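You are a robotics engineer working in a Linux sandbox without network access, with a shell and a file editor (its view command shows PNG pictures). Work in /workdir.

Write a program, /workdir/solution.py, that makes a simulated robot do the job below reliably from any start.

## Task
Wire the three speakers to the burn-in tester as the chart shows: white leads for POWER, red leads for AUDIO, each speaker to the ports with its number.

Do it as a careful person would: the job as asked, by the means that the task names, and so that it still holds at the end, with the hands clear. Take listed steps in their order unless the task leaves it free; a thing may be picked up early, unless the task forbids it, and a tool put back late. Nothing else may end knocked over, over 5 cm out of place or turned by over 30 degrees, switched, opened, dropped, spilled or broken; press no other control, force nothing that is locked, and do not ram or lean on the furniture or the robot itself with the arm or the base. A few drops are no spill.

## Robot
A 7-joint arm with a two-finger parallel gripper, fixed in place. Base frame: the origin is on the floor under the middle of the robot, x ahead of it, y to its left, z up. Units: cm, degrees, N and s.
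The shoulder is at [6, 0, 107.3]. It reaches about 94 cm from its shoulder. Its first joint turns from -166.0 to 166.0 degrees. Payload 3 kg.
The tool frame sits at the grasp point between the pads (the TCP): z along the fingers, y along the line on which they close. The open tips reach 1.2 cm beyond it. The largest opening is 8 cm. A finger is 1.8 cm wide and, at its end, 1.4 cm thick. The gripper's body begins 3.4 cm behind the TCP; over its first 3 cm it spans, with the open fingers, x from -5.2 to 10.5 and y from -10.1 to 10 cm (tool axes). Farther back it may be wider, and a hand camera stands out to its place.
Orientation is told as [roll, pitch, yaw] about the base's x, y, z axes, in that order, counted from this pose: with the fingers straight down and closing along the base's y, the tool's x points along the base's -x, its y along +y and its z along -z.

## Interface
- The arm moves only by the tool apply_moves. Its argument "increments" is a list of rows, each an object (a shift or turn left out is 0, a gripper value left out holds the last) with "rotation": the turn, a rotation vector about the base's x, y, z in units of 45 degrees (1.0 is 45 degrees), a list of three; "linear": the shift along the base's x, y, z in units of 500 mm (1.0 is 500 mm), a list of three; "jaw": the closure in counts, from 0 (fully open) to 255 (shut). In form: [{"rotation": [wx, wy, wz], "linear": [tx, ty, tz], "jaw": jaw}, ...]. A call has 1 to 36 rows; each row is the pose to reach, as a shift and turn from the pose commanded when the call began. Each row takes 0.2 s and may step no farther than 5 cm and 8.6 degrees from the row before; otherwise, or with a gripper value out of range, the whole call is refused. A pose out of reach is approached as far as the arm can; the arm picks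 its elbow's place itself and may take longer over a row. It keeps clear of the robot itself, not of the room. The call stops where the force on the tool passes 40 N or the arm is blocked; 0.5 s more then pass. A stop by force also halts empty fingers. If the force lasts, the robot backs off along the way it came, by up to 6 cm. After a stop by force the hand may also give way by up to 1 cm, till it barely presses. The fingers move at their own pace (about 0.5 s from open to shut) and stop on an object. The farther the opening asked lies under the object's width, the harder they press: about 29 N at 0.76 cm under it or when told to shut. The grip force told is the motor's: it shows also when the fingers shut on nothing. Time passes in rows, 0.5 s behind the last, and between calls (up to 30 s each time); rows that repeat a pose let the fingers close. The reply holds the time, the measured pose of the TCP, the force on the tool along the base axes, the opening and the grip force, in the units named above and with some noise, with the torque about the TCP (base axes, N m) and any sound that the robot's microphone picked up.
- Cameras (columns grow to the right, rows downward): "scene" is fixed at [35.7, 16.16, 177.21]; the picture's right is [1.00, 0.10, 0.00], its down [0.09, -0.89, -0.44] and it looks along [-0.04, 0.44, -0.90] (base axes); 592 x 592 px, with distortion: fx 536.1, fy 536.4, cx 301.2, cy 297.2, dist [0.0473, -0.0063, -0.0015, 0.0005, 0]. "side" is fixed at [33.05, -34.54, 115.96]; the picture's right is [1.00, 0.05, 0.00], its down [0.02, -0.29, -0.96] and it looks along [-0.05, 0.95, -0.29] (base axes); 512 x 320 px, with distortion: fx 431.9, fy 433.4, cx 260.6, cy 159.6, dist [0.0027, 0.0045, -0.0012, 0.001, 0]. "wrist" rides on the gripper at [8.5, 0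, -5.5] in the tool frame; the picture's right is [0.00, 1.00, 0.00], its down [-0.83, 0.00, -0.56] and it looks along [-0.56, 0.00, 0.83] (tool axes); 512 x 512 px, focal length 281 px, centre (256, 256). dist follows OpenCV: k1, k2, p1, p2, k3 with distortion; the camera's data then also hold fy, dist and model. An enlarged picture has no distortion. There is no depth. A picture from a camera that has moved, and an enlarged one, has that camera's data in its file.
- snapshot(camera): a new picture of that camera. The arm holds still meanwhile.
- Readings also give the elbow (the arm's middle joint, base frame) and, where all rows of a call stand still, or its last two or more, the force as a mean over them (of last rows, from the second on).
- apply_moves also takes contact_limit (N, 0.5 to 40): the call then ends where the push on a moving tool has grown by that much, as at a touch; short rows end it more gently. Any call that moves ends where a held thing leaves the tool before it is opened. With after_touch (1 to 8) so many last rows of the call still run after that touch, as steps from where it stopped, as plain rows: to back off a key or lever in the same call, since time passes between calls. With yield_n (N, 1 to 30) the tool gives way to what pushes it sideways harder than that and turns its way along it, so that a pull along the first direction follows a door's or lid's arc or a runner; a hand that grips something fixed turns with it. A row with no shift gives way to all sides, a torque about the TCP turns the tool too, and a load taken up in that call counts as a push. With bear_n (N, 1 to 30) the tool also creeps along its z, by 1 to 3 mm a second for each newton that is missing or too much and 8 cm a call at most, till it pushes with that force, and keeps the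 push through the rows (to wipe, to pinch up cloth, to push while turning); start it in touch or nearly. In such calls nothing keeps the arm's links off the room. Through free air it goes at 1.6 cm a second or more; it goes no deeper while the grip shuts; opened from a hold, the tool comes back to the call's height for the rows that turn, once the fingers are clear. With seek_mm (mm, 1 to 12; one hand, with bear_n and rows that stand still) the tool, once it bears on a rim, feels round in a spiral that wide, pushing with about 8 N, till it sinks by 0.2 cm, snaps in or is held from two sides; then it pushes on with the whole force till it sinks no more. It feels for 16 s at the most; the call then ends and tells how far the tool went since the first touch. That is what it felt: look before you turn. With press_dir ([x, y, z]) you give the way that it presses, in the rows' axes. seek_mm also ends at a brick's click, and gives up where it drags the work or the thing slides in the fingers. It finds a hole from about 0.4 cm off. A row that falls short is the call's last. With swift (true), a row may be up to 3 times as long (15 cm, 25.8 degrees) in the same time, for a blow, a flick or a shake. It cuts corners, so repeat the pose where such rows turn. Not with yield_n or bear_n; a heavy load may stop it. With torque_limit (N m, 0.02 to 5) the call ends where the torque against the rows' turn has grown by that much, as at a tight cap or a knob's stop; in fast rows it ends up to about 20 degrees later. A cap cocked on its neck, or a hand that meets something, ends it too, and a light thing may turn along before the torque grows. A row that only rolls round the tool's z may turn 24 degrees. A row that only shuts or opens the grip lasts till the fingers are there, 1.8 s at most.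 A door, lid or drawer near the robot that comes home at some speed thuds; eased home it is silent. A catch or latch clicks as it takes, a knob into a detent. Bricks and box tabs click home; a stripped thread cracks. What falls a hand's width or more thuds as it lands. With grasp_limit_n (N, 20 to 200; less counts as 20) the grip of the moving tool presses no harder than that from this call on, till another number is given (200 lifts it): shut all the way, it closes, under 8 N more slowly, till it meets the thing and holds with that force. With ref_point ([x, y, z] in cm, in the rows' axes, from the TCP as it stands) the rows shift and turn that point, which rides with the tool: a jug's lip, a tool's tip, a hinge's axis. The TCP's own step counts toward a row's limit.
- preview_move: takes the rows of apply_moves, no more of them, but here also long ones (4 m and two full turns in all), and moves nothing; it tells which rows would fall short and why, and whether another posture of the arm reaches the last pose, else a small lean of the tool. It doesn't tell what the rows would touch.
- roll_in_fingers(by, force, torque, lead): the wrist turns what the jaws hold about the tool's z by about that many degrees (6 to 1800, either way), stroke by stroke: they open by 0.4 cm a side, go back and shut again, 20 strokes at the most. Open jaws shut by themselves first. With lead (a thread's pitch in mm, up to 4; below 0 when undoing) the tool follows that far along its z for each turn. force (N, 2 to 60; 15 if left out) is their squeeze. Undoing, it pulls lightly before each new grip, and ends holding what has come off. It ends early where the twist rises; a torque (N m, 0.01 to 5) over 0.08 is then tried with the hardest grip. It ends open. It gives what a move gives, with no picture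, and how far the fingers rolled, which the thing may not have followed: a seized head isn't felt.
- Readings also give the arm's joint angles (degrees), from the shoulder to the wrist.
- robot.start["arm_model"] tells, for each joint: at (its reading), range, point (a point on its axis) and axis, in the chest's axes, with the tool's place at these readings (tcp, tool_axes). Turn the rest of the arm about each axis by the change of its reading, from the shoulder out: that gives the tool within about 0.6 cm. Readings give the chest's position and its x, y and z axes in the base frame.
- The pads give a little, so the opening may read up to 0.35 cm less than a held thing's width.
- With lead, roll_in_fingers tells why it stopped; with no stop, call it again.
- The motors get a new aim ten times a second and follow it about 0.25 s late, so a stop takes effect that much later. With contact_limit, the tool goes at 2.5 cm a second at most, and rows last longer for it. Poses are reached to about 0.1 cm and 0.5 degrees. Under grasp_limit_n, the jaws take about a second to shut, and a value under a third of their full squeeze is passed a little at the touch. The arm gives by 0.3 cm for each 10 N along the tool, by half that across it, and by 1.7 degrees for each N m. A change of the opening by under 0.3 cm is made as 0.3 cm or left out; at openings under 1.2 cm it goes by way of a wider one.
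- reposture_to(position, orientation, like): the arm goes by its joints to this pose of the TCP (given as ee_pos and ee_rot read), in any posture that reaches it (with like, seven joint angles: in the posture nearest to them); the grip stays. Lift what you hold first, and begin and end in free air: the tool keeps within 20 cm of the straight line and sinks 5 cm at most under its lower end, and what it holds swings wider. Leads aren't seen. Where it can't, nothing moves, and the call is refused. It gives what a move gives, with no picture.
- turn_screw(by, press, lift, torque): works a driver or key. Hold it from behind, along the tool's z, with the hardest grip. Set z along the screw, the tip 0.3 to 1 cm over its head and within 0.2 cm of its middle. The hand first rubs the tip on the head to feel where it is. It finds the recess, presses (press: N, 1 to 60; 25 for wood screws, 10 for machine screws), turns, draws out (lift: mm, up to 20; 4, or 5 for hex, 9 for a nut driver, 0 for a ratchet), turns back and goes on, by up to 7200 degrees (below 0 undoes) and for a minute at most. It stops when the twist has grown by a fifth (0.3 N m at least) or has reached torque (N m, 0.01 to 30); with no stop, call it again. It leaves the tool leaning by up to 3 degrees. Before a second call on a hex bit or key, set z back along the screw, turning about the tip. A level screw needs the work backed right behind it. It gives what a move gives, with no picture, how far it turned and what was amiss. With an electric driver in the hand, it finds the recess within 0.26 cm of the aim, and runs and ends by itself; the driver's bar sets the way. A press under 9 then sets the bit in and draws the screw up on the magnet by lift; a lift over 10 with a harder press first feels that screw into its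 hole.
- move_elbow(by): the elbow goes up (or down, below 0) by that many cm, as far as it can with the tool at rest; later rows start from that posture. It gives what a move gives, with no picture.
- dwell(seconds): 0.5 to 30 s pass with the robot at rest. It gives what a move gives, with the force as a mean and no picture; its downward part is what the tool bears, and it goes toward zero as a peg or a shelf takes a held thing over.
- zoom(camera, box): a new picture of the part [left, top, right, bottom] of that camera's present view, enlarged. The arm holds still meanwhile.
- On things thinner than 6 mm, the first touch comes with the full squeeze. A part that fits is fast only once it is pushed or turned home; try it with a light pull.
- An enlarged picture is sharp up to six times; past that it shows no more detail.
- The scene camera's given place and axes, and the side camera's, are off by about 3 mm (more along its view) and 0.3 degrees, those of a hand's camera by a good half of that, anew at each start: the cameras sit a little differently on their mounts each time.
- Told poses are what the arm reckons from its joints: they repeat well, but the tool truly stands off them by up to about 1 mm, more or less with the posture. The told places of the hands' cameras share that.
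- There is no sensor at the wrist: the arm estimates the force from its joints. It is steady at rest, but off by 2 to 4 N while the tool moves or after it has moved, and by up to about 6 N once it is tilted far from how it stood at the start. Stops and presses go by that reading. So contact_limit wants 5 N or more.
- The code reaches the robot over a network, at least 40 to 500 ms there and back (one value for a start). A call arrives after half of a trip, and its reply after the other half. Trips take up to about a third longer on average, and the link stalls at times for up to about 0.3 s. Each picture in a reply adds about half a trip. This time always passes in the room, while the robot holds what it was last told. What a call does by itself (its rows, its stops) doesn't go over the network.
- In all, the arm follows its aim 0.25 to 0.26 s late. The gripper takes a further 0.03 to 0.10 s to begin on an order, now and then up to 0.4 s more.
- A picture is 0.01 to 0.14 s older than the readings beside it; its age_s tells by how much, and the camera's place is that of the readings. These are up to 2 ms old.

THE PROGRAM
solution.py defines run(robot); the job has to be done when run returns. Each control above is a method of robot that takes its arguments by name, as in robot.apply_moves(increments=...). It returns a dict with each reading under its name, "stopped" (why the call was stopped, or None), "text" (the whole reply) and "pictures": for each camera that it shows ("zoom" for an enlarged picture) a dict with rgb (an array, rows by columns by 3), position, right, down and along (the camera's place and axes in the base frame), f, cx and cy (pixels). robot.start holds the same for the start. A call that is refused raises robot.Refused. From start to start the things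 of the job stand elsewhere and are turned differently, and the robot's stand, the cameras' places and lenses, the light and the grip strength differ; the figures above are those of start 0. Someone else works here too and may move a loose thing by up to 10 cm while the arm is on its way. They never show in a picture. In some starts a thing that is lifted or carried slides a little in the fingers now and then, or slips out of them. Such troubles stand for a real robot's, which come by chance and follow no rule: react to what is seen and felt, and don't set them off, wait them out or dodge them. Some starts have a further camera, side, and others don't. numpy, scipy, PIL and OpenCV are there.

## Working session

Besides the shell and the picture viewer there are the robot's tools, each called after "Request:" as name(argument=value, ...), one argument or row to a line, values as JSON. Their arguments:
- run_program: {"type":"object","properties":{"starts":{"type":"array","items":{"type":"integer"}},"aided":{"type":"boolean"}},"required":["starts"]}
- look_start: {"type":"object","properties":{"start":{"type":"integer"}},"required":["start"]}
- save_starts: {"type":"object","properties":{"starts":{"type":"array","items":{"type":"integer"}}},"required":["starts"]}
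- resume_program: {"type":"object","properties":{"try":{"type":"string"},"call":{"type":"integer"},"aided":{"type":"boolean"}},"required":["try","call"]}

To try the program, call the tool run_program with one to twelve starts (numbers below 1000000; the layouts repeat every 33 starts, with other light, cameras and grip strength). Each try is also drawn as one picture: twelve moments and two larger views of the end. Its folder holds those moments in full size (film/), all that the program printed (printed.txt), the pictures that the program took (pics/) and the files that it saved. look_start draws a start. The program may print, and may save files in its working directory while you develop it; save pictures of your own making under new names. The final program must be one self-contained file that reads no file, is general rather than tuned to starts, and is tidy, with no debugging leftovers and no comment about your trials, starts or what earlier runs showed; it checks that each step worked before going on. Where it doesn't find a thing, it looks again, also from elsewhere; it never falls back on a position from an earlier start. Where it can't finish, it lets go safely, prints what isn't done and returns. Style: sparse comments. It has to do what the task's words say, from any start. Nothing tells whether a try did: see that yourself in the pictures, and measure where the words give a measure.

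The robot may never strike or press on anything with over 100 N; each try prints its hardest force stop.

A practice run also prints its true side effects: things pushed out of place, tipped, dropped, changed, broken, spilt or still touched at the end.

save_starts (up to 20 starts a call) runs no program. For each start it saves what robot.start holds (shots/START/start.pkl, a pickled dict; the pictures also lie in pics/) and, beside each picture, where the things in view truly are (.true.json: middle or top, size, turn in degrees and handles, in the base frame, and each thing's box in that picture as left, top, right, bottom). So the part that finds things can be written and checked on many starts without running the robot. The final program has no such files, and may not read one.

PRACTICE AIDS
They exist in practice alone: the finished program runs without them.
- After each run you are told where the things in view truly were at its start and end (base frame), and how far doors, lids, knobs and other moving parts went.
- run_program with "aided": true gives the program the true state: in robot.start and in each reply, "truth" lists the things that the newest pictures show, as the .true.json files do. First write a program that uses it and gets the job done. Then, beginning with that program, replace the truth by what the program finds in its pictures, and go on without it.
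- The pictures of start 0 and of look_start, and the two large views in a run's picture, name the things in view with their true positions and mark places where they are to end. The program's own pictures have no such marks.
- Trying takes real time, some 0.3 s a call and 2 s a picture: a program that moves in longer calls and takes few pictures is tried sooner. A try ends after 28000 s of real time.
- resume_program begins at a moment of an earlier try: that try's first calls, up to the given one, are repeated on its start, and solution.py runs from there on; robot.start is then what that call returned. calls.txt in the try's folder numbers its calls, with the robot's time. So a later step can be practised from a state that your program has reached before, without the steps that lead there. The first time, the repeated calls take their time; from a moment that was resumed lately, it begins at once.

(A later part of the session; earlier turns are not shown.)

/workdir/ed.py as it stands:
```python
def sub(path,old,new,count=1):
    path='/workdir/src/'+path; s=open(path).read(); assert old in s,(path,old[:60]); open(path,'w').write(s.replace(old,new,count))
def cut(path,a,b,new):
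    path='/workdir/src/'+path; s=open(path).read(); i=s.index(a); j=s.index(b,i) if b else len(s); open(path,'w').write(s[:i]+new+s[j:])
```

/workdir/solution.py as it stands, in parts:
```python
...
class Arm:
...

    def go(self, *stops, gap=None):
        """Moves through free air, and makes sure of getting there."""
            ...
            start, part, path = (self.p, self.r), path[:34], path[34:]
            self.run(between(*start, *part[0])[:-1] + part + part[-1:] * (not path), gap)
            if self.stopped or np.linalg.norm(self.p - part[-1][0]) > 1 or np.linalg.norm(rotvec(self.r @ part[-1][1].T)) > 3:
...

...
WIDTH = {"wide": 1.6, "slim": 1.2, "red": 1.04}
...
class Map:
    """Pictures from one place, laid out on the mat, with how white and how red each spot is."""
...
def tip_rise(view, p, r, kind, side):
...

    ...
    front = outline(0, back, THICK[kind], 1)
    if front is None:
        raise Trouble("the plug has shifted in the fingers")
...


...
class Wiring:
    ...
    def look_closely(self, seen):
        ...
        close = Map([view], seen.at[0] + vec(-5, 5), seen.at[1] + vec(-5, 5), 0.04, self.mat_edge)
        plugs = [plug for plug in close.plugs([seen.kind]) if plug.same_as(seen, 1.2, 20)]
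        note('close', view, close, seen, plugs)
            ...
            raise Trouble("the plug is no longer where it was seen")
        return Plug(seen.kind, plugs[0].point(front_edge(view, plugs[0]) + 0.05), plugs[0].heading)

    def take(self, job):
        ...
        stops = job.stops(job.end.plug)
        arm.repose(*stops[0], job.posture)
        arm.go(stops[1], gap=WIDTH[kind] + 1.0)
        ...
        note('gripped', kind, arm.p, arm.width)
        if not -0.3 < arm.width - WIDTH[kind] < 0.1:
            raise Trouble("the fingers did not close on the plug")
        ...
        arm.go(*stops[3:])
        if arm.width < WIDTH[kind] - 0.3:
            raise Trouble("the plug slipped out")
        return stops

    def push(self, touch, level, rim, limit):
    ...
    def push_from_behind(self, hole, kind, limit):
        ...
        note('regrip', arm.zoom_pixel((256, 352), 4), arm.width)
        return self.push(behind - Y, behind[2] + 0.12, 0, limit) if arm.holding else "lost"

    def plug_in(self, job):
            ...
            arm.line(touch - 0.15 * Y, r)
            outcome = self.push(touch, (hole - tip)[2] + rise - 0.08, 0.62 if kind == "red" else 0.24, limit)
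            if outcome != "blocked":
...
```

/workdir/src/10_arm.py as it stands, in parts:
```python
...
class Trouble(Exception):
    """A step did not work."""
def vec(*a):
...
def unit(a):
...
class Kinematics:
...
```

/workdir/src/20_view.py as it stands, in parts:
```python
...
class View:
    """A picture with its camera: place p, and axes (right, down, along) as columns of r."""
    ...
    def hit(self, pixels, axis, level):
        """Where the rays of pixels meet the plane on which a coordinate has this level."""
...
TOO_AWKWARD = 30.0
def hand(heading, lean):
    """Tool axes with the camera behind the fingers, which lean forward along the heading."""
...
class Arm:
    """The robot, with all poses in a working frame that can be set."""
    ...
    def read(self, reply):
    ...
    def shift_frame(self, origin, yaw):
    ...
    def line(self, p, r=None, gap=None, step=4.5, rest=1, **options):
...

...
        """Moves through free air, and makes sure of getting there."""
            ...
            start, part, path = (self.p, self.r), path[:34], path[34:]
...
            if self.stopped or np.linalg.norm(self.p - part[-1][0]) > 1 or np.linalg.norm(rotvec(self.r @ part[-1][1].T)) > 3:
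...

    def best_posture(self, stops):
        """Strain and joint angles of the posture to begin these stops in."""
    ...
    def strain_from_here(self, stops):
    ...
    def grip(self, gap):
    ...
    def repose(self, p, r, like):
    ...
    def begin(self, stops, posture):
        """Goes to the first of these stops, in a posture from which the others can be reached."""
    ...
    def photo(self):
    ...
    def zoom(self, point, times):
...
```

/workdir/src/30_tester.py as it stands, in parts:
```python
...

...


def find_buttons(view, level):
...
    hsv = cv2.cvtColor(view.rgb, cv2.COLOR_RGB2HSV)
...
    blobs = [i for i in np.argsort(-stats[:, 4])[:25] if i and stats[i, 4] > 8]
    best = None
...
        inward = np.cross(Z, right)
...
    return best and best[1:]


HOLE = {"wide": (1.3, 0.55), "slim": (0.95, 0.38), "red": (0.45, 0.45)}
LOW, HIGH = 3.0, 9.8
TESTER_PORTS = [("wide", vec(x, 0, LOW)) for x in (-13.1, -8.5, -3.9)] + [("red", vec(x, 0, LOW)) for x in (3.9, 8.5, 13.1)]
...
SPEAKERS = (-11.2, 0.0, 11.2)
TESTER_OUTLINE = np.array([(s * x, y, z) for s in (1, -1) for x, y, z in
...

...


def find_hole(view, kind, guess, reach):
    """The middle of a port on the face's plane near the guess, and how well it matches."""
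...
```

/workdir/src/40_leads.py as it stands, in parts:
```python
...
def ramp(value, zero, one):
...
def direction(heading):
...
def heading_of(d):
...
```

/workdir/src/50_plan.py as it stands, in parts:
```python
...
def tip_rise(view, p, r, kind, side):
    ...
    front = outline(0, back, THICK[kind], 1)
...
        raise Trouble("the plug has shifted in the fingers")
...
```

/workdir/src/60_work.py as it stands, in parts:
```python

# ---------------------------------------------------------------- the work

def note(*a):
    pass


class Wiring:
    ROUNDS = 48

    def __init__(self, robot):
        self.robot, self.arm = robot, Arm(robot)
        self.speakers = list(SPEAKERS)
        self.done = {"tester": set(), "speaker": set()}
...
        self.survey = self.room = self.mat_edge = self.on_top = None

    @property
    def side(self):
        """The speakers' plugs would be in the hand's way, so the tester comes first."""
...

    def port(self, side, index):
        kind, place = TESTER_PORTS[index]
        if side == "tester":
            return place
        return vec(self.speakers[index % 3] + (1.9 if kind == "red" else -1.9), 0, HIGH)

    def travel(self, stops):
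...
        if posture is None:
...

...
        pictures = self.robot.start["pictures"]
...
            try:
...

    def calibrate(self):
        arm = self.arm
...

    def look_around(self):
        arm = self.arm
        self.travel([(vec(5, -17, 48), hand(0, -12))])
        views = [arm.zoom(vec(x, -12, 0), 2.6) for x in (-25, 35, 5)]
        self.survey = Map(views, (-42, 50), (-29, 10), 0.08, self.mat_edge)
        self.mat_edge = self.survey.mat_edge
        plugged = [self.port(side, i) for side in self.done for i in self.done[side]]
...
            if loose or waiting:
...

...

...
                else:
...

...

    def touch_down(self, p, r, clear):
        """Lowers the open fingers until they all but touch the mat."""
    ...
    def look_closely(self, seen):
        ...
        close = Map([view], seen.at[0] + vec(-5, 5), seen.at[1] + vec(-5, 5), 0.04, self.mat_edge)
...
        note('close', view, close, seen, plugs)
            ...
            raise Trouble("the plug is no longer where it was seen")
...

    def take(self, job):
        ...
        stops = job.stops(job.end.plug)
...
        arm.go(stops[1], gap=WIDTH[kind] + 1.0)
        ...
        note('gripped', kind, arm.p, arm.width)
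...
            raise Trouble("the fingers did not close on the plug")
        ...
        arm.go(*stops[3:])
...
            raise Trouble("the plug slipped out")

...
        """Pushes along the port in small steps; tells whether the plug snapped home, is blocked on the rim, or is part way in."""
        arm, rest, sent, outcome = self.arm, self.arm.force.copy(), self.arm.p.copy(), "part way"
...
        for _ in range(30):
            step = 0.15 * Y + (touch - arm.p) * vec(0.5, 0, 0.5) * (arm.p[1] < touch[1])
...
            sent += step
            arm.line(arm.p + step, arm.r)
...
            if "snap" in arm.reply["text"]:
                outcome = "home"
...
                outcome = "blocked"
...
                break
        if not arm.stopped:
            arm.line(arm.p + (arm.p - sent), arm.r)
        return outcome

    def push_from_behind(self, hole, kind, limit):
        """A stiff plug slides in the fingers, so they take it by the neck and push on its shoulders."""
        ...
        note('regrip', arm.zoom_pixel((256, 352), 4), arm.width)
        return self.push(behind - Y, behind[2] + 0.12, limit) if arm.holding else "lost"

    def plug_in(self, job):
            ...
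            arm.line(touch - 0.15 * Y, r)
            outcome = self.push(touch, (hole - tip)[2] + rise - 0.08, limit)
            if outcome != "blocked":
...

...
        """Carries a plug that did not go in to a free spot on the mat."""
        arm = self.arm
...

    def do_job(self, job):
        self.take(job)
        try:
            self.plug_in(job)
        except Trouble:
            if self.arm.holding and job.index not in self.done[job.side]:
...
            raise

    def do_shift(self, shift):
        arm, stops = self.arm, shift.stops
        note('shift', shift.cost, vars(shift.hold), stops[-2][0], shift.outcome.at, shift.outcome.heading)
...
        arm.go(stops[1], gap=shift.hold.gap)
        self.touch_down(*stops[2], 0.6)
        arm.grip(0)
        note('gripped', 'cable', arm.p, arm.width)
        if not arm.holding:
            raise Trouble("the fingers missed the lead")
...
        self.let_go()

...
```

```bash
cd /workdir && python3 - <<'E'
from ed import *
s=open('src/60_work.py').read()
mid=s[s.index('    def touch_down('):s.index('    def put_back(')]
calib=s[s.index('    def calibrate('):s.index('    def look_around(')]
head='''

# ---------------------------------------------------------------- the work

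def note(*a):
    pass


class Wiring:
    ROUNDS = 48

    def __init__(self, robot):
        self.robot, self.arm = robot, Arm(robot)
        self.speakers = list(SPEAKERS)
        self.done = {"tester": set(), "speaker": set()}
        self.failures, self.last_seen, self.tidied, self.ends = [], {}, 0, []
        self.survey = self.room = self.mat_edge = self.on_top = None

    @property
    def side(self):
        """The speakers' plugs would be in the hand's way, so the tester comes first."""
        return "speaker" if len(self.done["tester"]) == 6 or self.done["speaker"] else "tester"

    def port(self, side, index):
        kind, place = TESTER_PORTS[index]
        if side == "tester":
            return place
        return vec(self.speakers[index % 3] + (1.9 if kind == "red" else -1.9), 0, HIGH)

    def travel(self, stops):
        _, posture = self.arm.best_posture(stops)
        if posture is None:
            raise Trouble("a pose is out of reach")
        self.arm.begin(stops, posture)

    def sightings(self):
        """Pictures in which to look for the tester: those of the start, then new ones with the arm swung round."""
        pictures = self.robot.start["pictures"]
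        yield from (View(pictures[camera]) for camera in ("scene", "wrist", "side") if camera in pictures)
        ahead = heading_of(self.arm.p)
        for heading in ahead + vec(0, 40, -40, 80, -80, 120, -120):
            try:
                self.travel([(raised(40 * direction(heading), self.arm.kin.shoulder[2] + 18), hand(heading, 0))])
            except Trouble:
                continue
            yield self.arm.photo()
            yield View(self.robot.snapshot(camera="scene")["pictures"]["scene"])

    def find_tester(self):
        arm = self.arm
        for view in self.sightings():
            found = find_buttons(view, arm.kin.shoulder[2] - 18)
            if found:
                arm.shift_frame(*found)
                self.travel([(vec(0, -20, 38), hand(0, 0))])
                closer = find_buttons(arm.photo(), BUTTONS[2])
                note('found', *found, closer and closer[0], closer and closer[1])
                if closer:
                    return arm.shift_frame(*closer)
                arm.shift_frame(-arm.origin @ arm.axes, -found[1])
        raise Trouble("the tester was not found")

'''
look='''    def look_around(self):
        arm = self.arm
        self.travel([(vec(5, -17, 48), hand(0, -12))])
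        views = [arm.zoom(vec(x, -12, 0), 2.6) for x in (-25, 35, 5)]
        self.survey = Map(views, (-42, 50), (-29, 10), 0.08, self.mat_edge)
        self.mat_edge = self.survey.mat_edge
        plugged = [self.port(side, i) for side in self.done for i in self.done[side]]
        self.room, self.ends = Room(self.survey, plugged), []
        for colour, group in GROUPS.items():
            waiting, loose = self.waiting(colour), len(set(group) - self.done["tester"])
            if loose or waiting:
                self.ends += find_ends(self.survey, colour, waiting, loose, plugged, self.last_seen)
        self.last_seen = {e.port: e.plug for e in self.ends if e.port is not None and e.sure}
        note('survey', self.survey, self.ends, views)
        self.find_layers()

    def waiting(self, colour):
        return sorted(set(GROUPS[colour]) & self.done["tester"] - self.done["speaker"])

    def find_layers(self):
        """Finds out which lead lies on top wherever two cross."""
        leads = [e for i, e in enumerate(self.ends) if not any(e.same_lead(other) for other in self.ends[:i])]
        for a, b in itertools.combinations(leads, 2):
            for at in crossings(a.line, b.line) if self.side == "speaker" or None in (a.port, b.port) else ():
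                if a.colour == b.colour:
                    view = self.arm.zoom(raised(at, 0.45), 6)
                    darker = (dimming(view, a, b, at) - dimming(view, b, a, at)) / (0.04 if a.colour == "red" else 0.015)
                    note('crossing', view, at, darker, a.line, b.line)
                else:
                    darker = 2 * np.subtract(*(self.survey.read(self.survey.ink[e.colour], at[None])[0] for e in (b, a)))
                for end in self.ends:
                    end.over += [(other, ramp(sign * darker, -1, 1)) for own, other, sign in ((a, b, 1), (b, a, -1)) if end.same_lead(own)]

    def check_ports(self):
        """Strikes off the ports that show an empty hole; tells whether there were any."""
        self.travel([(vec(0, -24, HIGH_ABOVE), hand(0, 15))])
        count = sum(map(len, self.done.values()))
        for side, index in [(side, index) for side in self.done for index in self.done[side]]:
            port = self.port(side, index)
            view = self.arm.zoom(port, 6)
            score = find_hole(view, plug_kind(side, index), port, 0.3)[1]
            note('port', view, side, index, score)
            if score > 0.8:
                self.done[side].discard(index)
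        return sum(map(len, self.done.values())) < count

    def job_for(self, end):
        if self.side == "speaker":
            index = min(self.waiting(end.colour)) if end.port is None else end.port
        else:
            index = next(i for i in GROUPS[end.colour] if i not in self.done["tester"])
        return Job(end, self.side, index, self.port(self.side, index))

    def heads(self):
        """The ends that are to be plugged in at this stage, and those not told apart yet."""
        if self.side == "speaker":
            return [e for e in self.ends if not e.loose and self.waiting(e.colour)]
        return [e for e in self.ends if e.port is None and not (e.sure and e.plug.kind == "slim" and e.mate)
                and set(GROUPS[e.colour]) - self.done["tester"]]

    def choose_job(self):
        """The best job, and the ends of leads that had better be shifted first."""
        heads, rated, easy = self.heads(), [], []
        for end in (e for e in heads if e.sure and (self.side, e.plug.kind) != ("tester", "slim")):
            job, plug = self.job_for(end), end.plug
            crowd = crowding(self.survey, plug)
            tried = sum(np.linalg.norm(plug.at - f) < 2.5 for f in self.failures)
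            strain = job.plan(self.arm, self.room, plug) if plug.at[1] > self.mat_edge[1] - 0.8 else np.inf
            if self.side == "tester":
                course = cKDTree(laid_course(job.index))
                buried = [e for e in heads if not end.same_lead(e) and course.query(e.line)[0].min() < 1]
                harm = sum(1.5 if e.colour == "red" else 3 for e in buried)
            else:
                buried, harm = heads, abs(self.port("tester", end.port)[0]) / 4
            if self.on_top and plug.same_as(self.on_top, 8, 60):
                buried, harm = [], -10
            note('job', plug.kind, plug.at, round(plug.heading), job.index, round(crowd, 2), round(strain, 1), round(harm, 1), round(end.burden(), 1))
            if strain < TOO_AWKWARD:
                easy.append(end)
                if crowd < 0.25 and tried < 2:
                    rated.append((0.3 * strain + 40 * crowd + 6 * tried + harm + end.burden(), job, buried))
        if not rated:
            return None, heads
        _, job, buried = min(rated, key=lambda t: t[0])
        covering = [e for e in heads if e.loose and any(e.same_lead(other) and surely > 0.6 for other, surely in job.end.over)]
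        return job, covering + [e for e in buried if (e.sure or not e.plug) and e not in covering and not any(map(e.same_lead, easy))]

    def planner(self, end, goodness):
        ports = [] if end.loose else [end.port] if end.sure or not end.plug else self.waiting(end.colour)
        return ShiftPlanner(self.arm, self.room, self.survey, goodness, self.ends, end, ports)

    def choose_shift(self, awkward, worth):
        goodness, options, best = Goodness(self.arm, self.room, self.survey, self.side), [], None
        stuck = cKDTree([e.plug.at for e in awkward if e.plug] + [(99, 99)])
        in_the_way = [e for e in self.ends if not e.loose and e not in awkward and stuck.query(e.line[:24])[0].min() < 2.5]
        for end in awkward + in_the_way:
            options += self.planner(end, goodness).options(self.failures, end.burden() + 6 * (end in in_the_way))
        for shift in sorted(options, key=lambda s: s.cost)[:200]:
            if shift.cost > (best.cost - 1 if best else worth):
                break
            if self.room.blocks(shift.stops):
                continue
            strain, shift.posture = self.arm.best_posture(shift.stops)
            if strain < TOO_AWKWARD:
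                after = self.job_for(shift.end).plan(self.arm, self.room, shift.outcome) if shift.end in awkward else 0
                shift.cost += 0.15 * strain + min(8, 0.1 * after)
                best = shift if best is None or shift.cost < best.cost else best
        return best

'''
tail='''    def put_back(self, job):
        """Carries a plug that did not go in to a free spot on the mat."""
        arm = self.arm
        course = 360.0 if job.side == "speaker" and job.end.plug.heading < 0 else 0.0
        hold = Hold(0, 0, vec(arm.p[0], -12.5), course, 0, PICK[job.side][0], 0)
        arm.go((vec(arm.p[0], min(arm.p[1], -6), arm.p[2]), arm.r), (vec(arm.p[0], -11, max(arm.p[2], 10)), arm.r))
        shifts = self.planner(job.end, Goodness(arm, self.room, self.survey, job.side)).layings(hold)
        for shift in shifts:
            stops = shift.stops[5:-2]
            if not self.room.blocks(stops) and arm.strain_from_here(stops) < TOO_AWKWARD:
                note('put back', shift.outcome.at, shift.outcome.heading)
                self.on_top = shift.outcome
                return arm.go(*stops)

    def do_job(self, job):
        self.take(job)
        try:
            self.plug_in(job)
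        except Trouble:
            if self.arm.holding and job.index not in self.done[job.side]:
                self.put_back(job)
            raise

    def do_shift(self, shift):
        arm, stops = self.arm, shift.stops
        note('shift', shift.cost, vars(shift.hold), stops[-2][0], shift.outcome.at, shift.outcome.heading)
        arm.begin(stops, shift.posture)
        arm.go(stops[1], gap=shift.hold.gap)
        self.touch_down(*stops[2], 0.6)
        arm.grip(0)
        note('gripped', 'cable', arm.p, arm.width)
        if not arm.holding:
            raise Trouble("the fingers missed the lead")
        if shift.hold.link == 0 and shift.end.colour == "white" and 0.55 < arm.width < 1:
            self.topple()
        arm.go(*stops[3:-2], **({"contact_limit": 7} if shift.tied else {}))
        self.let_go()

    def topple(self):
        """Tips over the white plug in the fingers, which stands on its edge."""
        raise Trouble("the plug stood on its edge")

    def let_go(self):
        """Lays down what the fingers hold, and rises clear."""
        arm = self.arm
        lean = np.degrees(np.arccos(min(1, -arm.r[2, 2])))
        if arm.holding and arm.p[2] > tip_height(lean) + 0.6:
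            if arm.p[1] > -11 and arm.p[2] > 7:
                arm.line(vec(arm.p[0], -12, arm.p[2]))
            arm.line(raised(arm.p[:2], min(arm.p[2], 6)), contact_limit=15 if arm.p[2] < 9 else 40, rest=0)
            arm.line(raised(arm.p[:2], tip_height(lean) + 0.25), contact_limit=8, rest=0, step=0.4)
        arm.grip(max(arm.width, 1.0) + 0.8)
        if abs(arm.p[0]) < 18 and arm.p[1] > -5 and arm.p[2] > 2.5:
            arm.line(vec(arm.p[0], -6, arm.p[2] + 3))
        arm.line(raised(arm.p[:2], max(arm.p[2], HOVER)))
        arm.line(raised(nearer(arm.p), max(arm.p[2], HIGH_ABOVE)))

    def step(self):
        """Looks, and then plugs one end in or moves a lead to where it can be taken; False if there is no way on."""
        self.look_around()
        job, awkward = self.choose_job()
        if job is None and any(e.plug is None for e in self.ends) and self.check_ports():
            return True
        shift = None
        if awkward and (job is None or self.tidied < 2):
            shift = self.choose_shift(awkward, 10 + job.end.burden() if job else 90)
        self.on_top = shift and shift.outcome
        if shift:
            self.tidied += 1
            self.failures.append(shift.hold.at)
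            self.do_shift(shift)
        elif job:
            self.failures.append(job.end.plug.at)
            self.do_job(job)
            self.failures, self.tidied = [], 0
        return bool(job or shift)

    def work(self):
        self.find_tester()
        self.calibrate()
        idle = 0
        for _ in range(self.ROUNDS):
            try:
                if len(self.done["speaker"]) == 6 and not self.check_ports():
                    break
                idle = 0 if self.step() else idle + 1
                if idle == 2:
                    note('stuck')
                    break
            except Trouble as trouble:
                note('trouble', str(trouble), self.arm.stopped)
                self.let_go()

    def report(self):
        missing = [f"the {'POWER' if i < 3 else 'AUDIO'} lead {i % 3 + 1} is not in the {side}"
                   for side in self.done for i in range(6) if i not in self.done[side]]
        print("Not done: " + "; ".join(missing) + "." if missing else "All six leads are plugged in at both ends.")


def run(robot):
    wiring = Wiring(robot)
    try:
        wiring.work()
    except (Trouble, robot.Refused) as trouble:
        print("Stopped:", trouble)
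    wiring.report()
'''
open('src/60_work.py','w').write(head+calib+look+mid+tail)
sub('60_work.py','''        plugs = [plug for plug in close.plugs([seen.kind]) if plug.same_as(seen, 1.2, 20)]''','''        plugs = [plug for plug in close.plugs([seen.kind] + ["on edge"] * (seen.kind != "red")) if plug.same_as(seen, 1.2, 20)]''')
sub('60_work.py','''        return Plug(seen.kind, plugs[0].point(front_edge(view, plugs[0]) + 0.05), plugs[0].heading)''','''        plug = Plug(seen.kind, plugs[0].at, plugs[0].heading)
        return plug if plugs[0].kind == "on edge" else Plug(plug.kind, plug.point(front_edge(view, plug) + 0.05), plug.heading)''')
sub('60_work.py','arm.repose(*stops[0], job.posture)','arm.begin(stops, job.posture)')
sub('60_work.py','''        if not -0.3 < arm.width - WIDTH[kind] < 0.1:''','''        if kind != "red" and 0.55 < arm.width < 1:
            self.topple()
        if not -0.13 < arm.width - GRIPPED[kind] < 0.15:''')
sub('60_work.py','''        if arm.width < WIDTH[kind] - 0.3:
            raise Trouble("the plug slipped out")
        return stops
''','''        if arm.width < GRIPPED[kind] - 0.2:
            raise Trouble("the plug slipped out")
''')
cut('60_work.py','    def push(self','    def push_from_behind','''    def push(self, touch, level, limit):
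        """Pushes along the port in small steps; tells whether the plug snapped home, is blocked on the rim, or is part way in."""
        arm, rest, sent, outcome = self.arm, self.arm.force.copy(), self.arm.p.copy(), "part way"
        met, load = None, np.zeros(3)
        for _ in range(30):
            step = 0.15 * Y + (touch - arm.p) * vec(0.5, 0, 0.5) * (arm.p[1] < touch[1])
            if load[1] < -10:
                step += load * vec(0.01, 0, 0.015)
            if met is not None and arm.p[1] > met + 0.2 and level > arm.p[2] + 0.05:
                step += min(level - arm.p[2], 0.12) * Z
            sent += step
            arm.line(arm.p + step, arm.r)
            load = arm.force - rest
            met = arm.p[1] if met is None and load[1] < -2.5 else met
            note('push', arm.p - touch, load, arm.width, "snap" in arm.reply["text"], arm.stopped)
            if "snap" in arm.reply["text"]:
                outcome = "home"
            elif load[1] < -15 and arm.p[1] < met + 0.09 and arm.p[1] < touch[1] + 0.75:
                outcome = "blocked"
            if outcome != "part way" or arm.stopped or load[1] < -33 or arm.p[1] > limit:
                break
        if not arm.stopped:
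            arm.line(arm.p + (arm.p - sent), arm.r)
        return outcome

''')
sub('60_work.py','self.push(behind - Y, behind[2] + 0.12, 0, limit)','self.push(behind - Y, behind[2] + 0.12, limit)')
sub('60_work.py','rise - 0.08, 0.62 if kind == "red" else 0.24, limit)','rise - 0.08, limit)')
sub('50_plan.py','''    if front is None:''','''    if front is None or abs(front) > 0.34:''')
sub('20_view.py','def go(self, *stops, gap=None):','def go(self, *stops, gap=None, **options):')
sub('20_view.py','part[-1:] * (not path), gap)','part[-1:] * (not path), gap, **options)')
cut('30_tester.py','def find_buttons','HOLE = ','''BUTTONS, BUTTON_SPAN = vec(-1.7, 2.6, 15.3), 22.4


def find_buttons(view, level):
    """The tester's origin and yaw from the speakers' row of three orange buttons at about this level, or None."""
    hsv = cv2.cvtColor(view.rgb, cv2.COLOR_RGB2HSV)
    _, _, stats, centres = cv2.connectedComponentsWithStats(cv2.inRange(hsv, (8, 140, 110), (19, 255, 255)))
    blobs = [i for i in np.argsort(-stats[:, 4])[:25] if i and stats[i, 4] > 8]
    best = None
    for a, b, c in itertools.permutations([view.hit(centres[i], 2, level) for i in blobs], 3):
        span, right = np.linalg.norm(a - c), unit(c - a)
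        miss = abs(span - BUTTON_SPAN) / 2 + np.linalg.norm(a + c - 2 * b)
        inward = np.cross(Z, right)
        if miss < 2.5 and (best is None or miss < best[0]) and inward @ b > 0:
            middle = view.p + (b - view.p) * BUTTON_SPAN / span
            best = miss, middle - np.c_[right, inward, Z] @ BUTTONS, np.degrees(np.arctan2(right[1], right[0]))
    return best and best[1:]


''')
sub('30_tester.py','SPEAKERS = (','GROUPS = {"white": (0, 1, 2), "red": (5, 4, 3)}  # the ports in the order in which they are filled\nSPEAKERS = (')
sub('30_tester.py','def find_hole(','''def plug_kind(side, index):
    return "red" if index in GROUPS["red"] else "wide" if side == "tester" else "slim"


def find_hole(''')
E
cat > e16.py <<'E'
from dv import *
F=pickle.load(open('frames.pkl','rb')); E=[]
for k in range(40):
    s=pickle.load(open('shots/%d/start.pkl'%k,'rb')); o=[]
    for c in ('scene','wrist','side'):
        f=c in s['pictures'] and find_buttons(View(s['pictures'][c]),Kinematics(s).shoulder[2]-18)
        if f: o.append((c[:2],(f[0]-F[k][0]).round(1).tolist() if k in F else f[0], round(f[1]-np.degrees(np.arctan2(F[k][1][1],F[k][1][0])),1) if k in F else 0))
    print(k,*o[:2]) if not o or np.abs(o[0][1]).max()>0.8 else E.append(o[0][1])
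print(len(E),np.mean(E,0),np.std(E,0))
E
python3 e16.py
```

```text
4 ('sc', [0.5, 0.4, -1.0], np.float64(0.0))
15 ('sc', [0.4, 0.5, -0.9], np.float64(-0.0))
18
21 ('sc', [0.3, 0.6, -0.9], np.float64(0.0))
26 ('sc', [1.0, -0.1, -1.4], np.float64(0.0))
27 ('sc', [0.8, -0.0, -1.0], np.float64(0.0))
29 ('sc', [0.5, 0.3, -1.0], np.float64(0.0)) ('wr', [0.2, 0.2, -0.4], np.float64(-0.0))
33 ('sc', [0.4, 0.4, -0.9], np.float64(0.0))
32 [ 0.34  0.17 -0.42] [0.12 0.24 0.22]
```

```bash
cd /workdir; ls; wc -l src/*.py dbg.py; cat build.sh; cat dbg.py; cat ed.py
```

```text
base.py
build.sh
cross.pkl
dbg.py
dev.py
dv.py
e1.py
e10.py
e11.py
e12.py
e13.py
e14.py
e15.py
e16.py
e2.py
e3.py
e4.py
e5.py
e6.py
e7.py
e8.py
e9.py
ed.py
exp.py
frames.pkl
keep_015.py
kin.py
lay.py
lg.sh
m1.py
m2.py
m3.py
m4.py
mont.py
ov.py
pf.sh
pics
pp.py
pq.py
runs
shots
solution.py
src
start0
sv.py
sv2.py
t1.py
t2.py
t3.py
t4.py
t5.py
v
w32.pkl
  118 src/10_arm.py
  203 src/20_view.py
   65 src/30_tester.py
  319 src/40_leads.py
  302 src/50_plan.py
  402 src/60_work.py
   30 dbg.py
 1439 total
#!/bin/sh
cd /workdir; cat src/*.py dbg.py "$@" > solution.py; python3 -c "import ast;ast.parse(open('/workdir/solution.py').read())"


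import pickle, time, os
np.set_printoptions(precision=2,suppress=True,linewidth=200)
_n=[0]; _W=[None]
def _plain(x):
    if isinstance(x,Map): return None
    if isinstance(x,View): return dict(vars(x),rgb=cv2.imencode('.png',x.rgb)[1],_view=1)
    if isinstance(x,(Plug,End)): return {k:_plain(v) for k,v in vars(x).items()}
    if isinstance(x,(list,tuple)): return [_plain(v) for v in x]
    return x
def note(tag,*a):
    w=_W[0]; arm=w.arm; extra=None
    if tag in TRUTH and 'truth' in w.robot.start:
        t=w.robot.snapshot(camera='wrist').get('truth')
        if t: extra=[(x['name'].split()[0],(vec(*x['centre'])-arm.origin)@arm.axes,wrap(x['yaw']-rotvec(arm.axes)[2]),x['tilt'],x.get('foot_top_z')) for x in t if 'plug' in x['name']]
    txt=[x for x in a if isinstance(x,(str,int,float,np.ndarray,np.number,np.bool_,dict,type(None)))]
    if tag=='survey': txt=['%s%s@%s:%.0f'%(e.plug.kind[0] if e.plug else '?','' if e.port is None else e.port,e.plug.at.round() if e.plug else '',e.margin) for e in a[1]]
    if tag=='close': txt=[(p.at-a[2].at,round(p.heading-a[2].heading)) for p in a[3]]
    with open('log.txt','a') as f: print('%d t%.0f'%(_n[0],arm.reply['time_s']),tag,*[('%.2f'%x if isinstance(x,float) else x) for x in txt],file=f)
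    with open('log.pkl','ab') as f: pickle.dump(dict(n=_n[0],tag=tag,a=_plain(a),p=arm.p,r=arm.r,q=arm.q,width=arm.width,truth=extra,origin=arm.origin,axes=arm.axes,done={k:set(v) for k,v in w.done.items()},mat_edge=w.mat_edge,shoulder=arm.kin.shoulder),f)
    _n[0]+=1
TRUTH=('close','held','pushed')
def run(robot):
    _W[0]=Wiring(robot)
    try: _W[0].work()
    except Exception:
        import traceback
        with open('log.txt','a') as f: f.write(traceback.format_exc())
        print('CRASH',traceback.format_exc().splitlines()[-1])
def sub(path,old,new,count=1):
    path='/workdir/src/'+path; s=open(path).read(); assert old in s,(path,old[:60]); open(path,'w').write(s.replace(old,new,count))
def cut(path,a,b,new):
    path='/workdir/src/'+path; s=open(path).read(); i=s.index(a); j=s.index(b,i) if b else len(s); open(path,'w').write(s[:i]+new+s[j:])
```

```bash
cd /workdir; cat src/10_arm.py src/20_view.py
```

```text
import itertools

import cv2
import numpy as np
from scipy import ndimage
from scipy.optimize import least_squares
from scipy.spatial import cKDTree
from scipy.spatial.transform import Rotation

X, Y, Z = np.eye(3)
DOWN = np.diag([-1.0, 1.0, -1.0])


class Trouble(Exception):
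    """A step did not work."""


def vec(*a):
    return np.array(a, float)


def unit(a):
    return a / np.maximum(np.linalg.norm(a, axis=-1, keepdims=True), 1e-9)


def wrap(deg):
    return (deg + 180) % 360 - 180


def turn(axis, deg):
    """Rotation matrices about coordinate axis 0, 1 or 2."""
    a = np.radians(deg)
    m = np.zeros(np.shape(a) + (3, 3))
    i, j = (axis + 1) % 3, (axis + 2) % 3
    m[..., axis, axis] = 1
    m[..., i, i] = m[..., j, j] = np.cos(a)
    m[..., j, i] = np.sin(a)
    m[..., i, j] = -np.sin(a)
    return m


def rotvec(m):
    return Rotation.from_matrix(m).as_rotvec(degrees=True)


def rotmat(v):
    return Rotation.from_rotvec(v, degrees=True).as_matrix()


# ---------------------------------------------------------------- kinematics

class Kinematics:
    UPPER, FORE, HAND = vec(8.25, 0, 31.6), vec(-8.25, 0, 38.4), vec(-8.8, 0, 20.7)

    def __init__(self, start):
        model = start["arm_model"]
        self.shoulder = vec(*start["chest position"]) + model["point"][1]
        self.low, self.high = np.array(model["range"], float).T

    def forward(self, q):
        """TCP, tool axes and Jacobian (cm and radians) for rows of joint angles."""
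        r, p, points, axes = np.tile(np.eye(3), (len(q), 1, 1)), np.tile(self.shoulder, (len(q), 1)), [], []
        for i, link in enumerate((0 * X, 0 * X, self.UPPER, self.FORE, 0 * X, self.HAND, 0 * X)):
            points.append(p)
            axes.append(r[:, :, 2 - i % 2])
            r = r @ turn(2 - i % 2, q[:, i])
            p = p + r @ link
        axes = np.array(axes)
        return p, r, np.concatenate([np.cross(axes, p - np.array(points)), 20 * axes], 2).transpose(1, 2, 0)

    def postures(self, p, r, step=3.0):
        """All joint angles within the ranges that reach a pose, sampled along the last joint."""
        q7 = np.arange(self.low[6], self.high[6], step)
        r6 = r @ turn(2, -q7)
        d = np.einsum("nji,nj->ni", r6, p - r6 @ self.HAND - self.shoulder)
        a, b = np.linalg.norm(self.UPPER), np.linalg.norm(self.FORE)
        straight = np.arctan2(self.UPPER[0], self.UPPER[2]) - np.arctan2(self.FORE[0], self.FORE[2])
        found = []
        with np.errstate(invalid="ignore", divide="ignore"):
            q4 = np.degrees(straight + np.arccos(((d * d).sum(1) - a * a - b * b) / (2 * a * b)))
            v = turn(1, -q4) @ self.UPPER + self.FORE
            for side in (1, -1):
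                s5 = -d[:, 1] / v[:, 0]
                c5 = side * np.sqrt(1 - s5 * s5)
                q5 = np.degrees(np.arctan2(s5, c5))
                q6 = np.degrees(np.arctan2(v[:, 0] * c5, v[:, 2]) - np.arctan2(d[:, 0], d[:, 2]))
                q6 = wrap(q6 - 70) + 70
                r3 = r6 @ turn(1, -q6) @ turn(2, -q5) @ turn(1, -q4)
                for s in (1, -1):
                    q1 = np.arctan2(s * r3[:, 1, 2], s * r3[:, 0, 2])
                    q3 = np.arctan2(s * r3[:, 2, 1], -s * r3[:, 2, 0])
                    q2 = s * np.arccos(r3[:, 2, 2])
                    found.append(np.c_[np.degrees(np.c_[q1, q2, q3]), q4, q5, q6, q7])
            q = np.concatenate(found)
            return q[((q > self.low) & (q < self.high)).all(1)]

    def strain(self, q):
        """How awkward postures are: near a limit or a singularity, or with the elbow low or far back."""
        room = np.minimum(q - self.low, self.high - q)
        x, y, z = (turn(2, q[:, 0]) @ turn(1, q[:, 1]) @ turn(2, q[:, 2]) @ self.UPPER).T
        agility = np.linalg.svd(self.forward(q)[2], compute_uv=False)[:, -1]
        behind = np.maximum(0, -x + 0.8 * np.maximum(y, 0) - 14) * (x < 6)
        return ((np.maximum(0, 20 - room) ** 2).sum(1) / 30 + (np.maximum(0, 14 - z) / 6) ** 2 + (32 - z) / 15
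                + (behind / 2) ** 2 + np.maximum(0, 4.5 - agility) ** 2)

    def worst_strain(self, q, path):
        """The arm follows a path with the least joint motion; this is the worst that it meets on the way."""
        worst = self.strain(q)
        for goal, goal_r in path:
            before = q
            for _ in range(4):
                p, r, jac = self.forward(q)
                miss = np.c_[goal - p, 20 * np.radians(rotvec(goal_r @ r.transpose(0, 2, 1)))]
                inverse = jac.transpose(0, 2, 1) @ np.linalg.inv(jac @ jac.transpose(0, 2, 1) + 0.05 * np.eye(6))
                q = q + np.clip(np.degrees((inverse @ miss[..., None])[..., 0]), -15, 15)
            jerk = np.maximum(0, np.abs(q - before).max(1) - 15)
            worst = np.maximum(worst, self.strain(q) + jerk + 100 * (np.linalg.norm(miss, axis=1) > 0.6))
        return worst


# ---------------------------------------------------------------- cameras

class View:
    """A picture with its camera: place p, and axes (right, down, along) as columns of r."""

    def __init__(self, data):
        self.rgb = data["rgb"]
        self.p = vec(*data["position"])
        u, _, v = np.linalg.svd(np.c_[data["right"], data["down"], data["along"]])
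        self.r = u @ v
        self.f, self.c = data["f"], vec(data["cx"], data["cy"])
        self.lens = np.array([[self.f, 0, self.c[0]], [0, data.get("fy", self.f), self.c[1]], [0, 0, 1]])
        self.dist = np.array(data.get("dist", [0] * 5), float)

    def pixel(self, points):
        q = (np.asarray(points) - self.p) @ self.r
        return q[..., :2] / np.maximum(q[..., 2:], 1e-3) * self.f + self.c

    def ray(self, pixels):
        pixels = np.asarray(pixels, float)
        n = cv2.undistortPoints(pixels.reshape(-1, 1, 2), self.lens, self.dist).reshape(-1, 2)
        return (np.c_[n, np.ones(len(n))] @ self.r.T).reshape(pixels.shape[:-1] + (3,))

    def hit(self, pixels, axis, level):
        """Where the rays of pixels meet the plane on which a coordinate has this level."""
        ray = self.ray(pixels)
        return self.p + ray * ((level - self.p[axis]) / ray[..., axis])[..., None]

    def shows(self, points, margin=0):
        uv = self.pixel(points)
        return ((uv > margin) & (uv < vec(*self.rgb.shape[1::-1]) - 1 - margin)).all(-1)

    def sample(self, points, image=None):
        uv = self.pixel(points).astype(np.float32)
        image = self.rgb if image is None else image
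        return cv2.remap(image, uv[..., 0], uv[..., 1], cv2.INTER_LINEAR, borderMode=cv2.BORDER_REPLICATE)


def grid(origin, a, b, span_a, span_b, step):
    """Points of a plane, rows along b and columns along a."""
    s, t = (np.arange(lo, hi + step / 2, step) for lo, hi in (span_a, span_b))
    return origin + s[None, :, None] * a + t[:, None, None] * b


# ---------------------------------------------------------------- the arm

TOO_AWKWARD = 30.0


def hand(heading, lean):
    """Tool axes with the camera behind the fingers, which lean forward along the heading."""
    return turn(2, 90 + heading) @ turn(1, -lean) @ DOWN


def between(p0, r0, p1, r1, step=4.5, swing=8.0):
    w = rotvec(r1 @ r0.T)
    n = max(1, int(np.ceil(max(np.linalg.norm(p1 - p0) / step, np.linalg.norm(w) / swing))))
    return [(p0 + (p1 - p0) * k / n, rotmat(w * k / n) @ r0) for k in range(1, n + 1)]


def route(stops):
    return [pose for a, b in zip(stops, stops[1:]) for pose in between(*a, *b)]


class Arm:
    """The robot, with all poses in a working frame that can be set."""

    def __init__(self, robot):
        self.robot, self.kin = robot, Kinematics(robot.start)
        self.origin, self.axes = np.zeros(3), np.eye(3)
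        self.mount_shift, self.mount_turn = np.zeros(3), np.eye(3)
        self.read(robot.start)
        self.wrist = View(robot.start["pictures"]["wrist"])

    def read(self, reply):
        self.reply = reply
        self.p = (vec(*reply["ee_pos"]) - self.origin) @ self.axes
        self.r = self.axes.T @ Rotation.from_euler("xyz", reply["ee_rot"], degrees=True).as_matrix() @ DOWN
        self.q, self.width = vec(*reply["joint angles"]), reply["grip_width"]
        self.force = vec(*reply["force"]) @ self.axes
        self.stopped = reply["stopped"]
        self.holding = reply["grasp_force"] > 5 and self.width > 0.08

    def shift_frame(self, origin, yaw):
        self.origin, self.axes = self.origin + self.axes @ origin, self.axes @ turn(2, yaw)
        self.read(self.reply)

    def in_base(self, p, r):
        return self.origin + self.axes @ p, self.axes @ r

    def rows(self, path, gap=None):
        rows = [{"linear": list(self.axes @ (p - self.p) / 50),
                 "rotation": list(self.axes @ rotvec(r @ self.r.T) / 45)} for p, r in path]
        for row in rows if gap is not None else ():
            row["jaw"] = int(np.clip(round(255 * (1 - gap / 8.1)), 0, 255))
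        return rows

    def run(self, path, gap=None, **options):
        self.read(self.robot.apply_moves(increments=self.rows(path, gap), **options))

    def line(self, p, r=None, gap=None, step=4.5, rest=1, **options):
        path = between(self.p, self.r, p, self.r if r is None else r, step)
        self.run(path + path[-1:] * rest, gap, **options)

    def go(self, *stops, gap=None, **options):
        """Moves through free air, and makes sure of getting there."""
        path = route([(self.p, self.r), *stops])
        while path:
            start, part, path = (self.p, self.r), path[:34], path[34:]
            self.run(between(*start, *part[0])[:-1] + part + part[-1:] * (not path), gap, **options)
            if self.stopped or np.linalg.norm(self.p - part[-1][0]) > 1 or np.linalg.norm(rotvec(self.r @ part[-1][1].T)) > 3:
                raise Trouble("the arm did not get where it was sent")

    def best_posture(self, stops):
        """Strain and joint angles of the posture to begin these stops in."""
        q = self.kin.postures(*self.in_base(*stops[0]))
        if not len(q):
            return np.inf, None
        far = np.abs(q - self.q).max(1) / 80
        order = np.argsort(self.kin.strain(q) + far)[:60]
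        strain = self.kin.worst_strain(q[order], [self.in_base(*pose) for pose in route(stops)])
        best = (strain + far[order]).argmin()
        return strain[best], q[order[best]]

    def strain_from_here(self, stops):
        return self.kin.worst_strain(self.q[None], [self.in_base(*pose) for pose in route([(self.p, self.r), *stops])])[0]

    def grip(self, gap):
        self.line(self.p, gap=gap)

    def repose(self, p, r, like):
        p, r = self.in_base(p, r)
        angles = Rotation.from_matrix(r @ DOWN).as_euler("xyz", degrees=True)
        try:
            self.read(self.robot.reposture_to(position=list(p), orientation=list(angles), like=list(like)))
        except self.robot.Refused:
            note('refused', self.q, like)
            return False
        if self.stopped:
            raise Trouble("the arm was stopped on its way")
        return True

    def begin(self, stops, posture):
        """Goes to the first of these stops, in a posture from which the others can be reached."""
        if self.repose(*stops[0], posture):
            return
        for part in (0.5, 0.3, 0.7):
            q = self.q + part * (posture - self.q)
            p, r, _ = self.kin.forward(q[None])
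            p, r = (p[0] - self.origin) @ self.axes, self.axes.T @ r[0]
            if self.repose(vec(p[0], min(p[1], -12), max(p[2], 32)), r, q) and self.repose(*stops[0], posture):
                return
        self.go(stops[0])
        if not self.repose(*stops[0], posture) and self.strain_from_here(stops) > TOO_AWKWARD:
            raise Trouble("the arm found no posture for the move")

    def view(self, data):
        view = View(data)
        view.p = (view.p + view.r @ self.mount_shift - self.origin) @ self.axes
        view.r = self.axes.T @ view.r @ self.mount_turn
        return view

    def photo(self):
        return self.view(self.robot.snapshot(camera="wrist")["pictures"]["wrist"])

    def zoom_pixel(self, centre, times):
        size = self.wrist.rgb.shape[0]
        half = int(size / times / 2)
        x, y = (int(v) for v in np.clip(centre, half, size - half))
        return self.view(self.robot.zoom(camera="wrist", box=[x - half, y - half, x + half, y + half])["pictures"]["zoom"])

    def zoom(self, point, times):
        q = ((point - self.p) @ self.r - EYE[0]) @ EYE[1]
        return self.zoom_pixel(q[:2] / q[2] * self.wrist.f + self.wrist.c, times)


PAD_CORNER = vec(1.04, 0.81, -0.76)
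EYE = vec(8.5, 0, -5.55), np.c_[Y, -0.827 * X - 0.5622 * Z, -0.5622 * X + 0.827 * Z]


def pad_corner(view, side):
    """Pixel of the pointed outer corner of a dark finger pad."""
    value = cv2.GaussianBlur(view.rgb.max(2).astype(np.float32), (0, 0), 1)
    pad = np.median(value[200:320, 200:312])
    _, labels, stats, _ = cv2.connectedComponentsWithStats((value < 1.45 * pad + 8).astype(np.uint8))
    rows, cols = np.nonzero(labels[170:400] == 1 + stats[1:, 4].argmax())
    tip = cols * side >= (cols * side).max() - 1
    return vec((cols * side).max() * side, 170 + rows[tip].mean())


def fit_mount(sights):
    """Shift and turn of the hand camera off its told place, from pad corners at known openings."""
    def misses(x):
        out = []
        for view, side, width in sights:
            corner = PAD_CORNER * vec(1, side, 1) + side * width / 2 * Y
            q = ((corner - EYE[0]) @ EYE[1] - x[:3]) @ turn(2, x[3])
            out += list(q[:2] / q[2] * view.f + view.c - pad_corner(view, side))
        return out
    fit = least_squares(misses, np.zeros(4))
    return fit.x[:3], turn(2, fit.x[3]), np.abs(fit.fun).max()
```

```bash
cd /workdir; cat src/30_tester.py
```

```text
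# ---------------------------------------------------------------- the tester
# Its frame: x to the right along its face, y into it, z up from the mat.

BUTTONS, BUTTON_SPAN = vec(-1.7, 2.6, 15.3), 22.4


def find_buttons(view, level):
    """The tester's origin and yaw from the speakers' row of three orange buttons at about this level, or None."""
    hsv = cv2.cvtColor(view.rgb, cv2.COLOR_RGB2HSV)
    _, _, stats, centres = cv2.connectedComponentsWithStats(cv2.inRange(hsv, (8, 140, 110), (19, 255, 255)))
    blobs = [i for i in np.argsort(-stats[:, 4])[:25] if i and stats[i, 4] > 8]
    best = None
    for a, b, c in itertools.permutations([view.hit(centres[i], 2, level) for i in blobs], 3):
        span, right = np.linalg.norm(a - c), unit(c - a)
        miss = abs(span - BUTTON_SPAN) / 2 + np.linalg.norm(a + c - 2 * b)
        inward = np.cross(Z, right)
        if miss < 2.5 and (best is None or miss < best[0]) and inward @ b > 0:
            middle = view.p + (b - view.p) * BUTTON_SPAN / span
            best = miss, middle - np.c_[right, inward, Z] @ BUTTONS, np.degrees(np.arctan2(right[1], right[0]))
    return best and best[1:]


HOLE = {"wide": (1.3, 0.55), "slim": (0.95, 0.38), "red": (0.45, 0.45)}
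LOW, HIGH = 3.0, 9.8
TESTER_PORTS = [("wide", vec(x, 0, LOW)) for x in (-13.1, -8.5, -3.9)] + [("red", vec(x, 0, LOW)) for x in (3.9, 8.5, 13.1)]
GROUPS = {"white": (0, 1, 2), "red": (5, 4, 3)}  # the ports in the order in which they are filled
SPEAKERS = (-11.2, 0.0, 11.2)
TESTER_OUTLINE = np.array([(s * x, y, z) for s in (1, -1) for x, y, z in
                           ((17.2, 0, 0), (19.7, 4, 0), (17.2, 0, 6), (16.5, 0, 17), (17, 14, 17))])


def plug_kind(side, index):
    return "red" if index in GROUPS["red"] else "wide" if side == "tester" else "slim"


def find_hole(view, kind, guess, reach):
    """The middle of a port on the face's plane near the guess, and how well it matches."""
    step, rim = 0.02, 0.06
    half = vec(*HOLE[kind]) / 2 + rim
    span = np.round((half + 0.14) / step) * step
    xz = np.abs(grid(0 * X, X, Z, (-span[0], span[0]), (-span[1], span[1]), step)[..., ::2])
    outside = np.linalg.norm(xz, axis=2) - half[0] if kind == "red" else (xz - half).max(2)
    pattern = np.clip(outside / 0.04 + 0.5, 0, 1).astype(np.float32)
    wide = span + reach
    red = view.sample(grid(guess, X, Z, (-wide[0], wide[0]), (-wide[1], wide[1]), step))[..., 0].astype(np.float32)
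    label = np.percentile(red, 75)
    _, score, _, at = cv2.minMaxLoc(cv2.matchTemplate(np.clip(red, 0.6 * label, 0.92 * label), pattern, cv2.TM_CCOEFF_NORMED))
    return guess + vec(at[0] * step - reach, 0, at[1] * step - reach), score


def fit_tester(views):
    """Shift and yaw of the tester against the working frame, from its six ports."""
    sights = []
    for view, (kind, port) in itertools.product(views, TESTER_PORTS):
        if view.shows(port, 45):
            place, score = find_hole(view, kind, port, 1.0)
            if score > 0.75:
                sights.append((view, port, view.pixel(place)))
    if len({port[0] for _, port, _ in sights}) < 4:
        raise Trouble("the tester's ports are not in sight")
    fit = least_squares(lambda x: np.concatenate([v.pixel(x[:3] + turn(2, x[3]) @ port) - uv for v, port, uv in sights]),
                        np.zeros(4), loss="soft_l1")
    return fit.x[:3], fit.x[3], np.median(np.abs(fit.fun))
```

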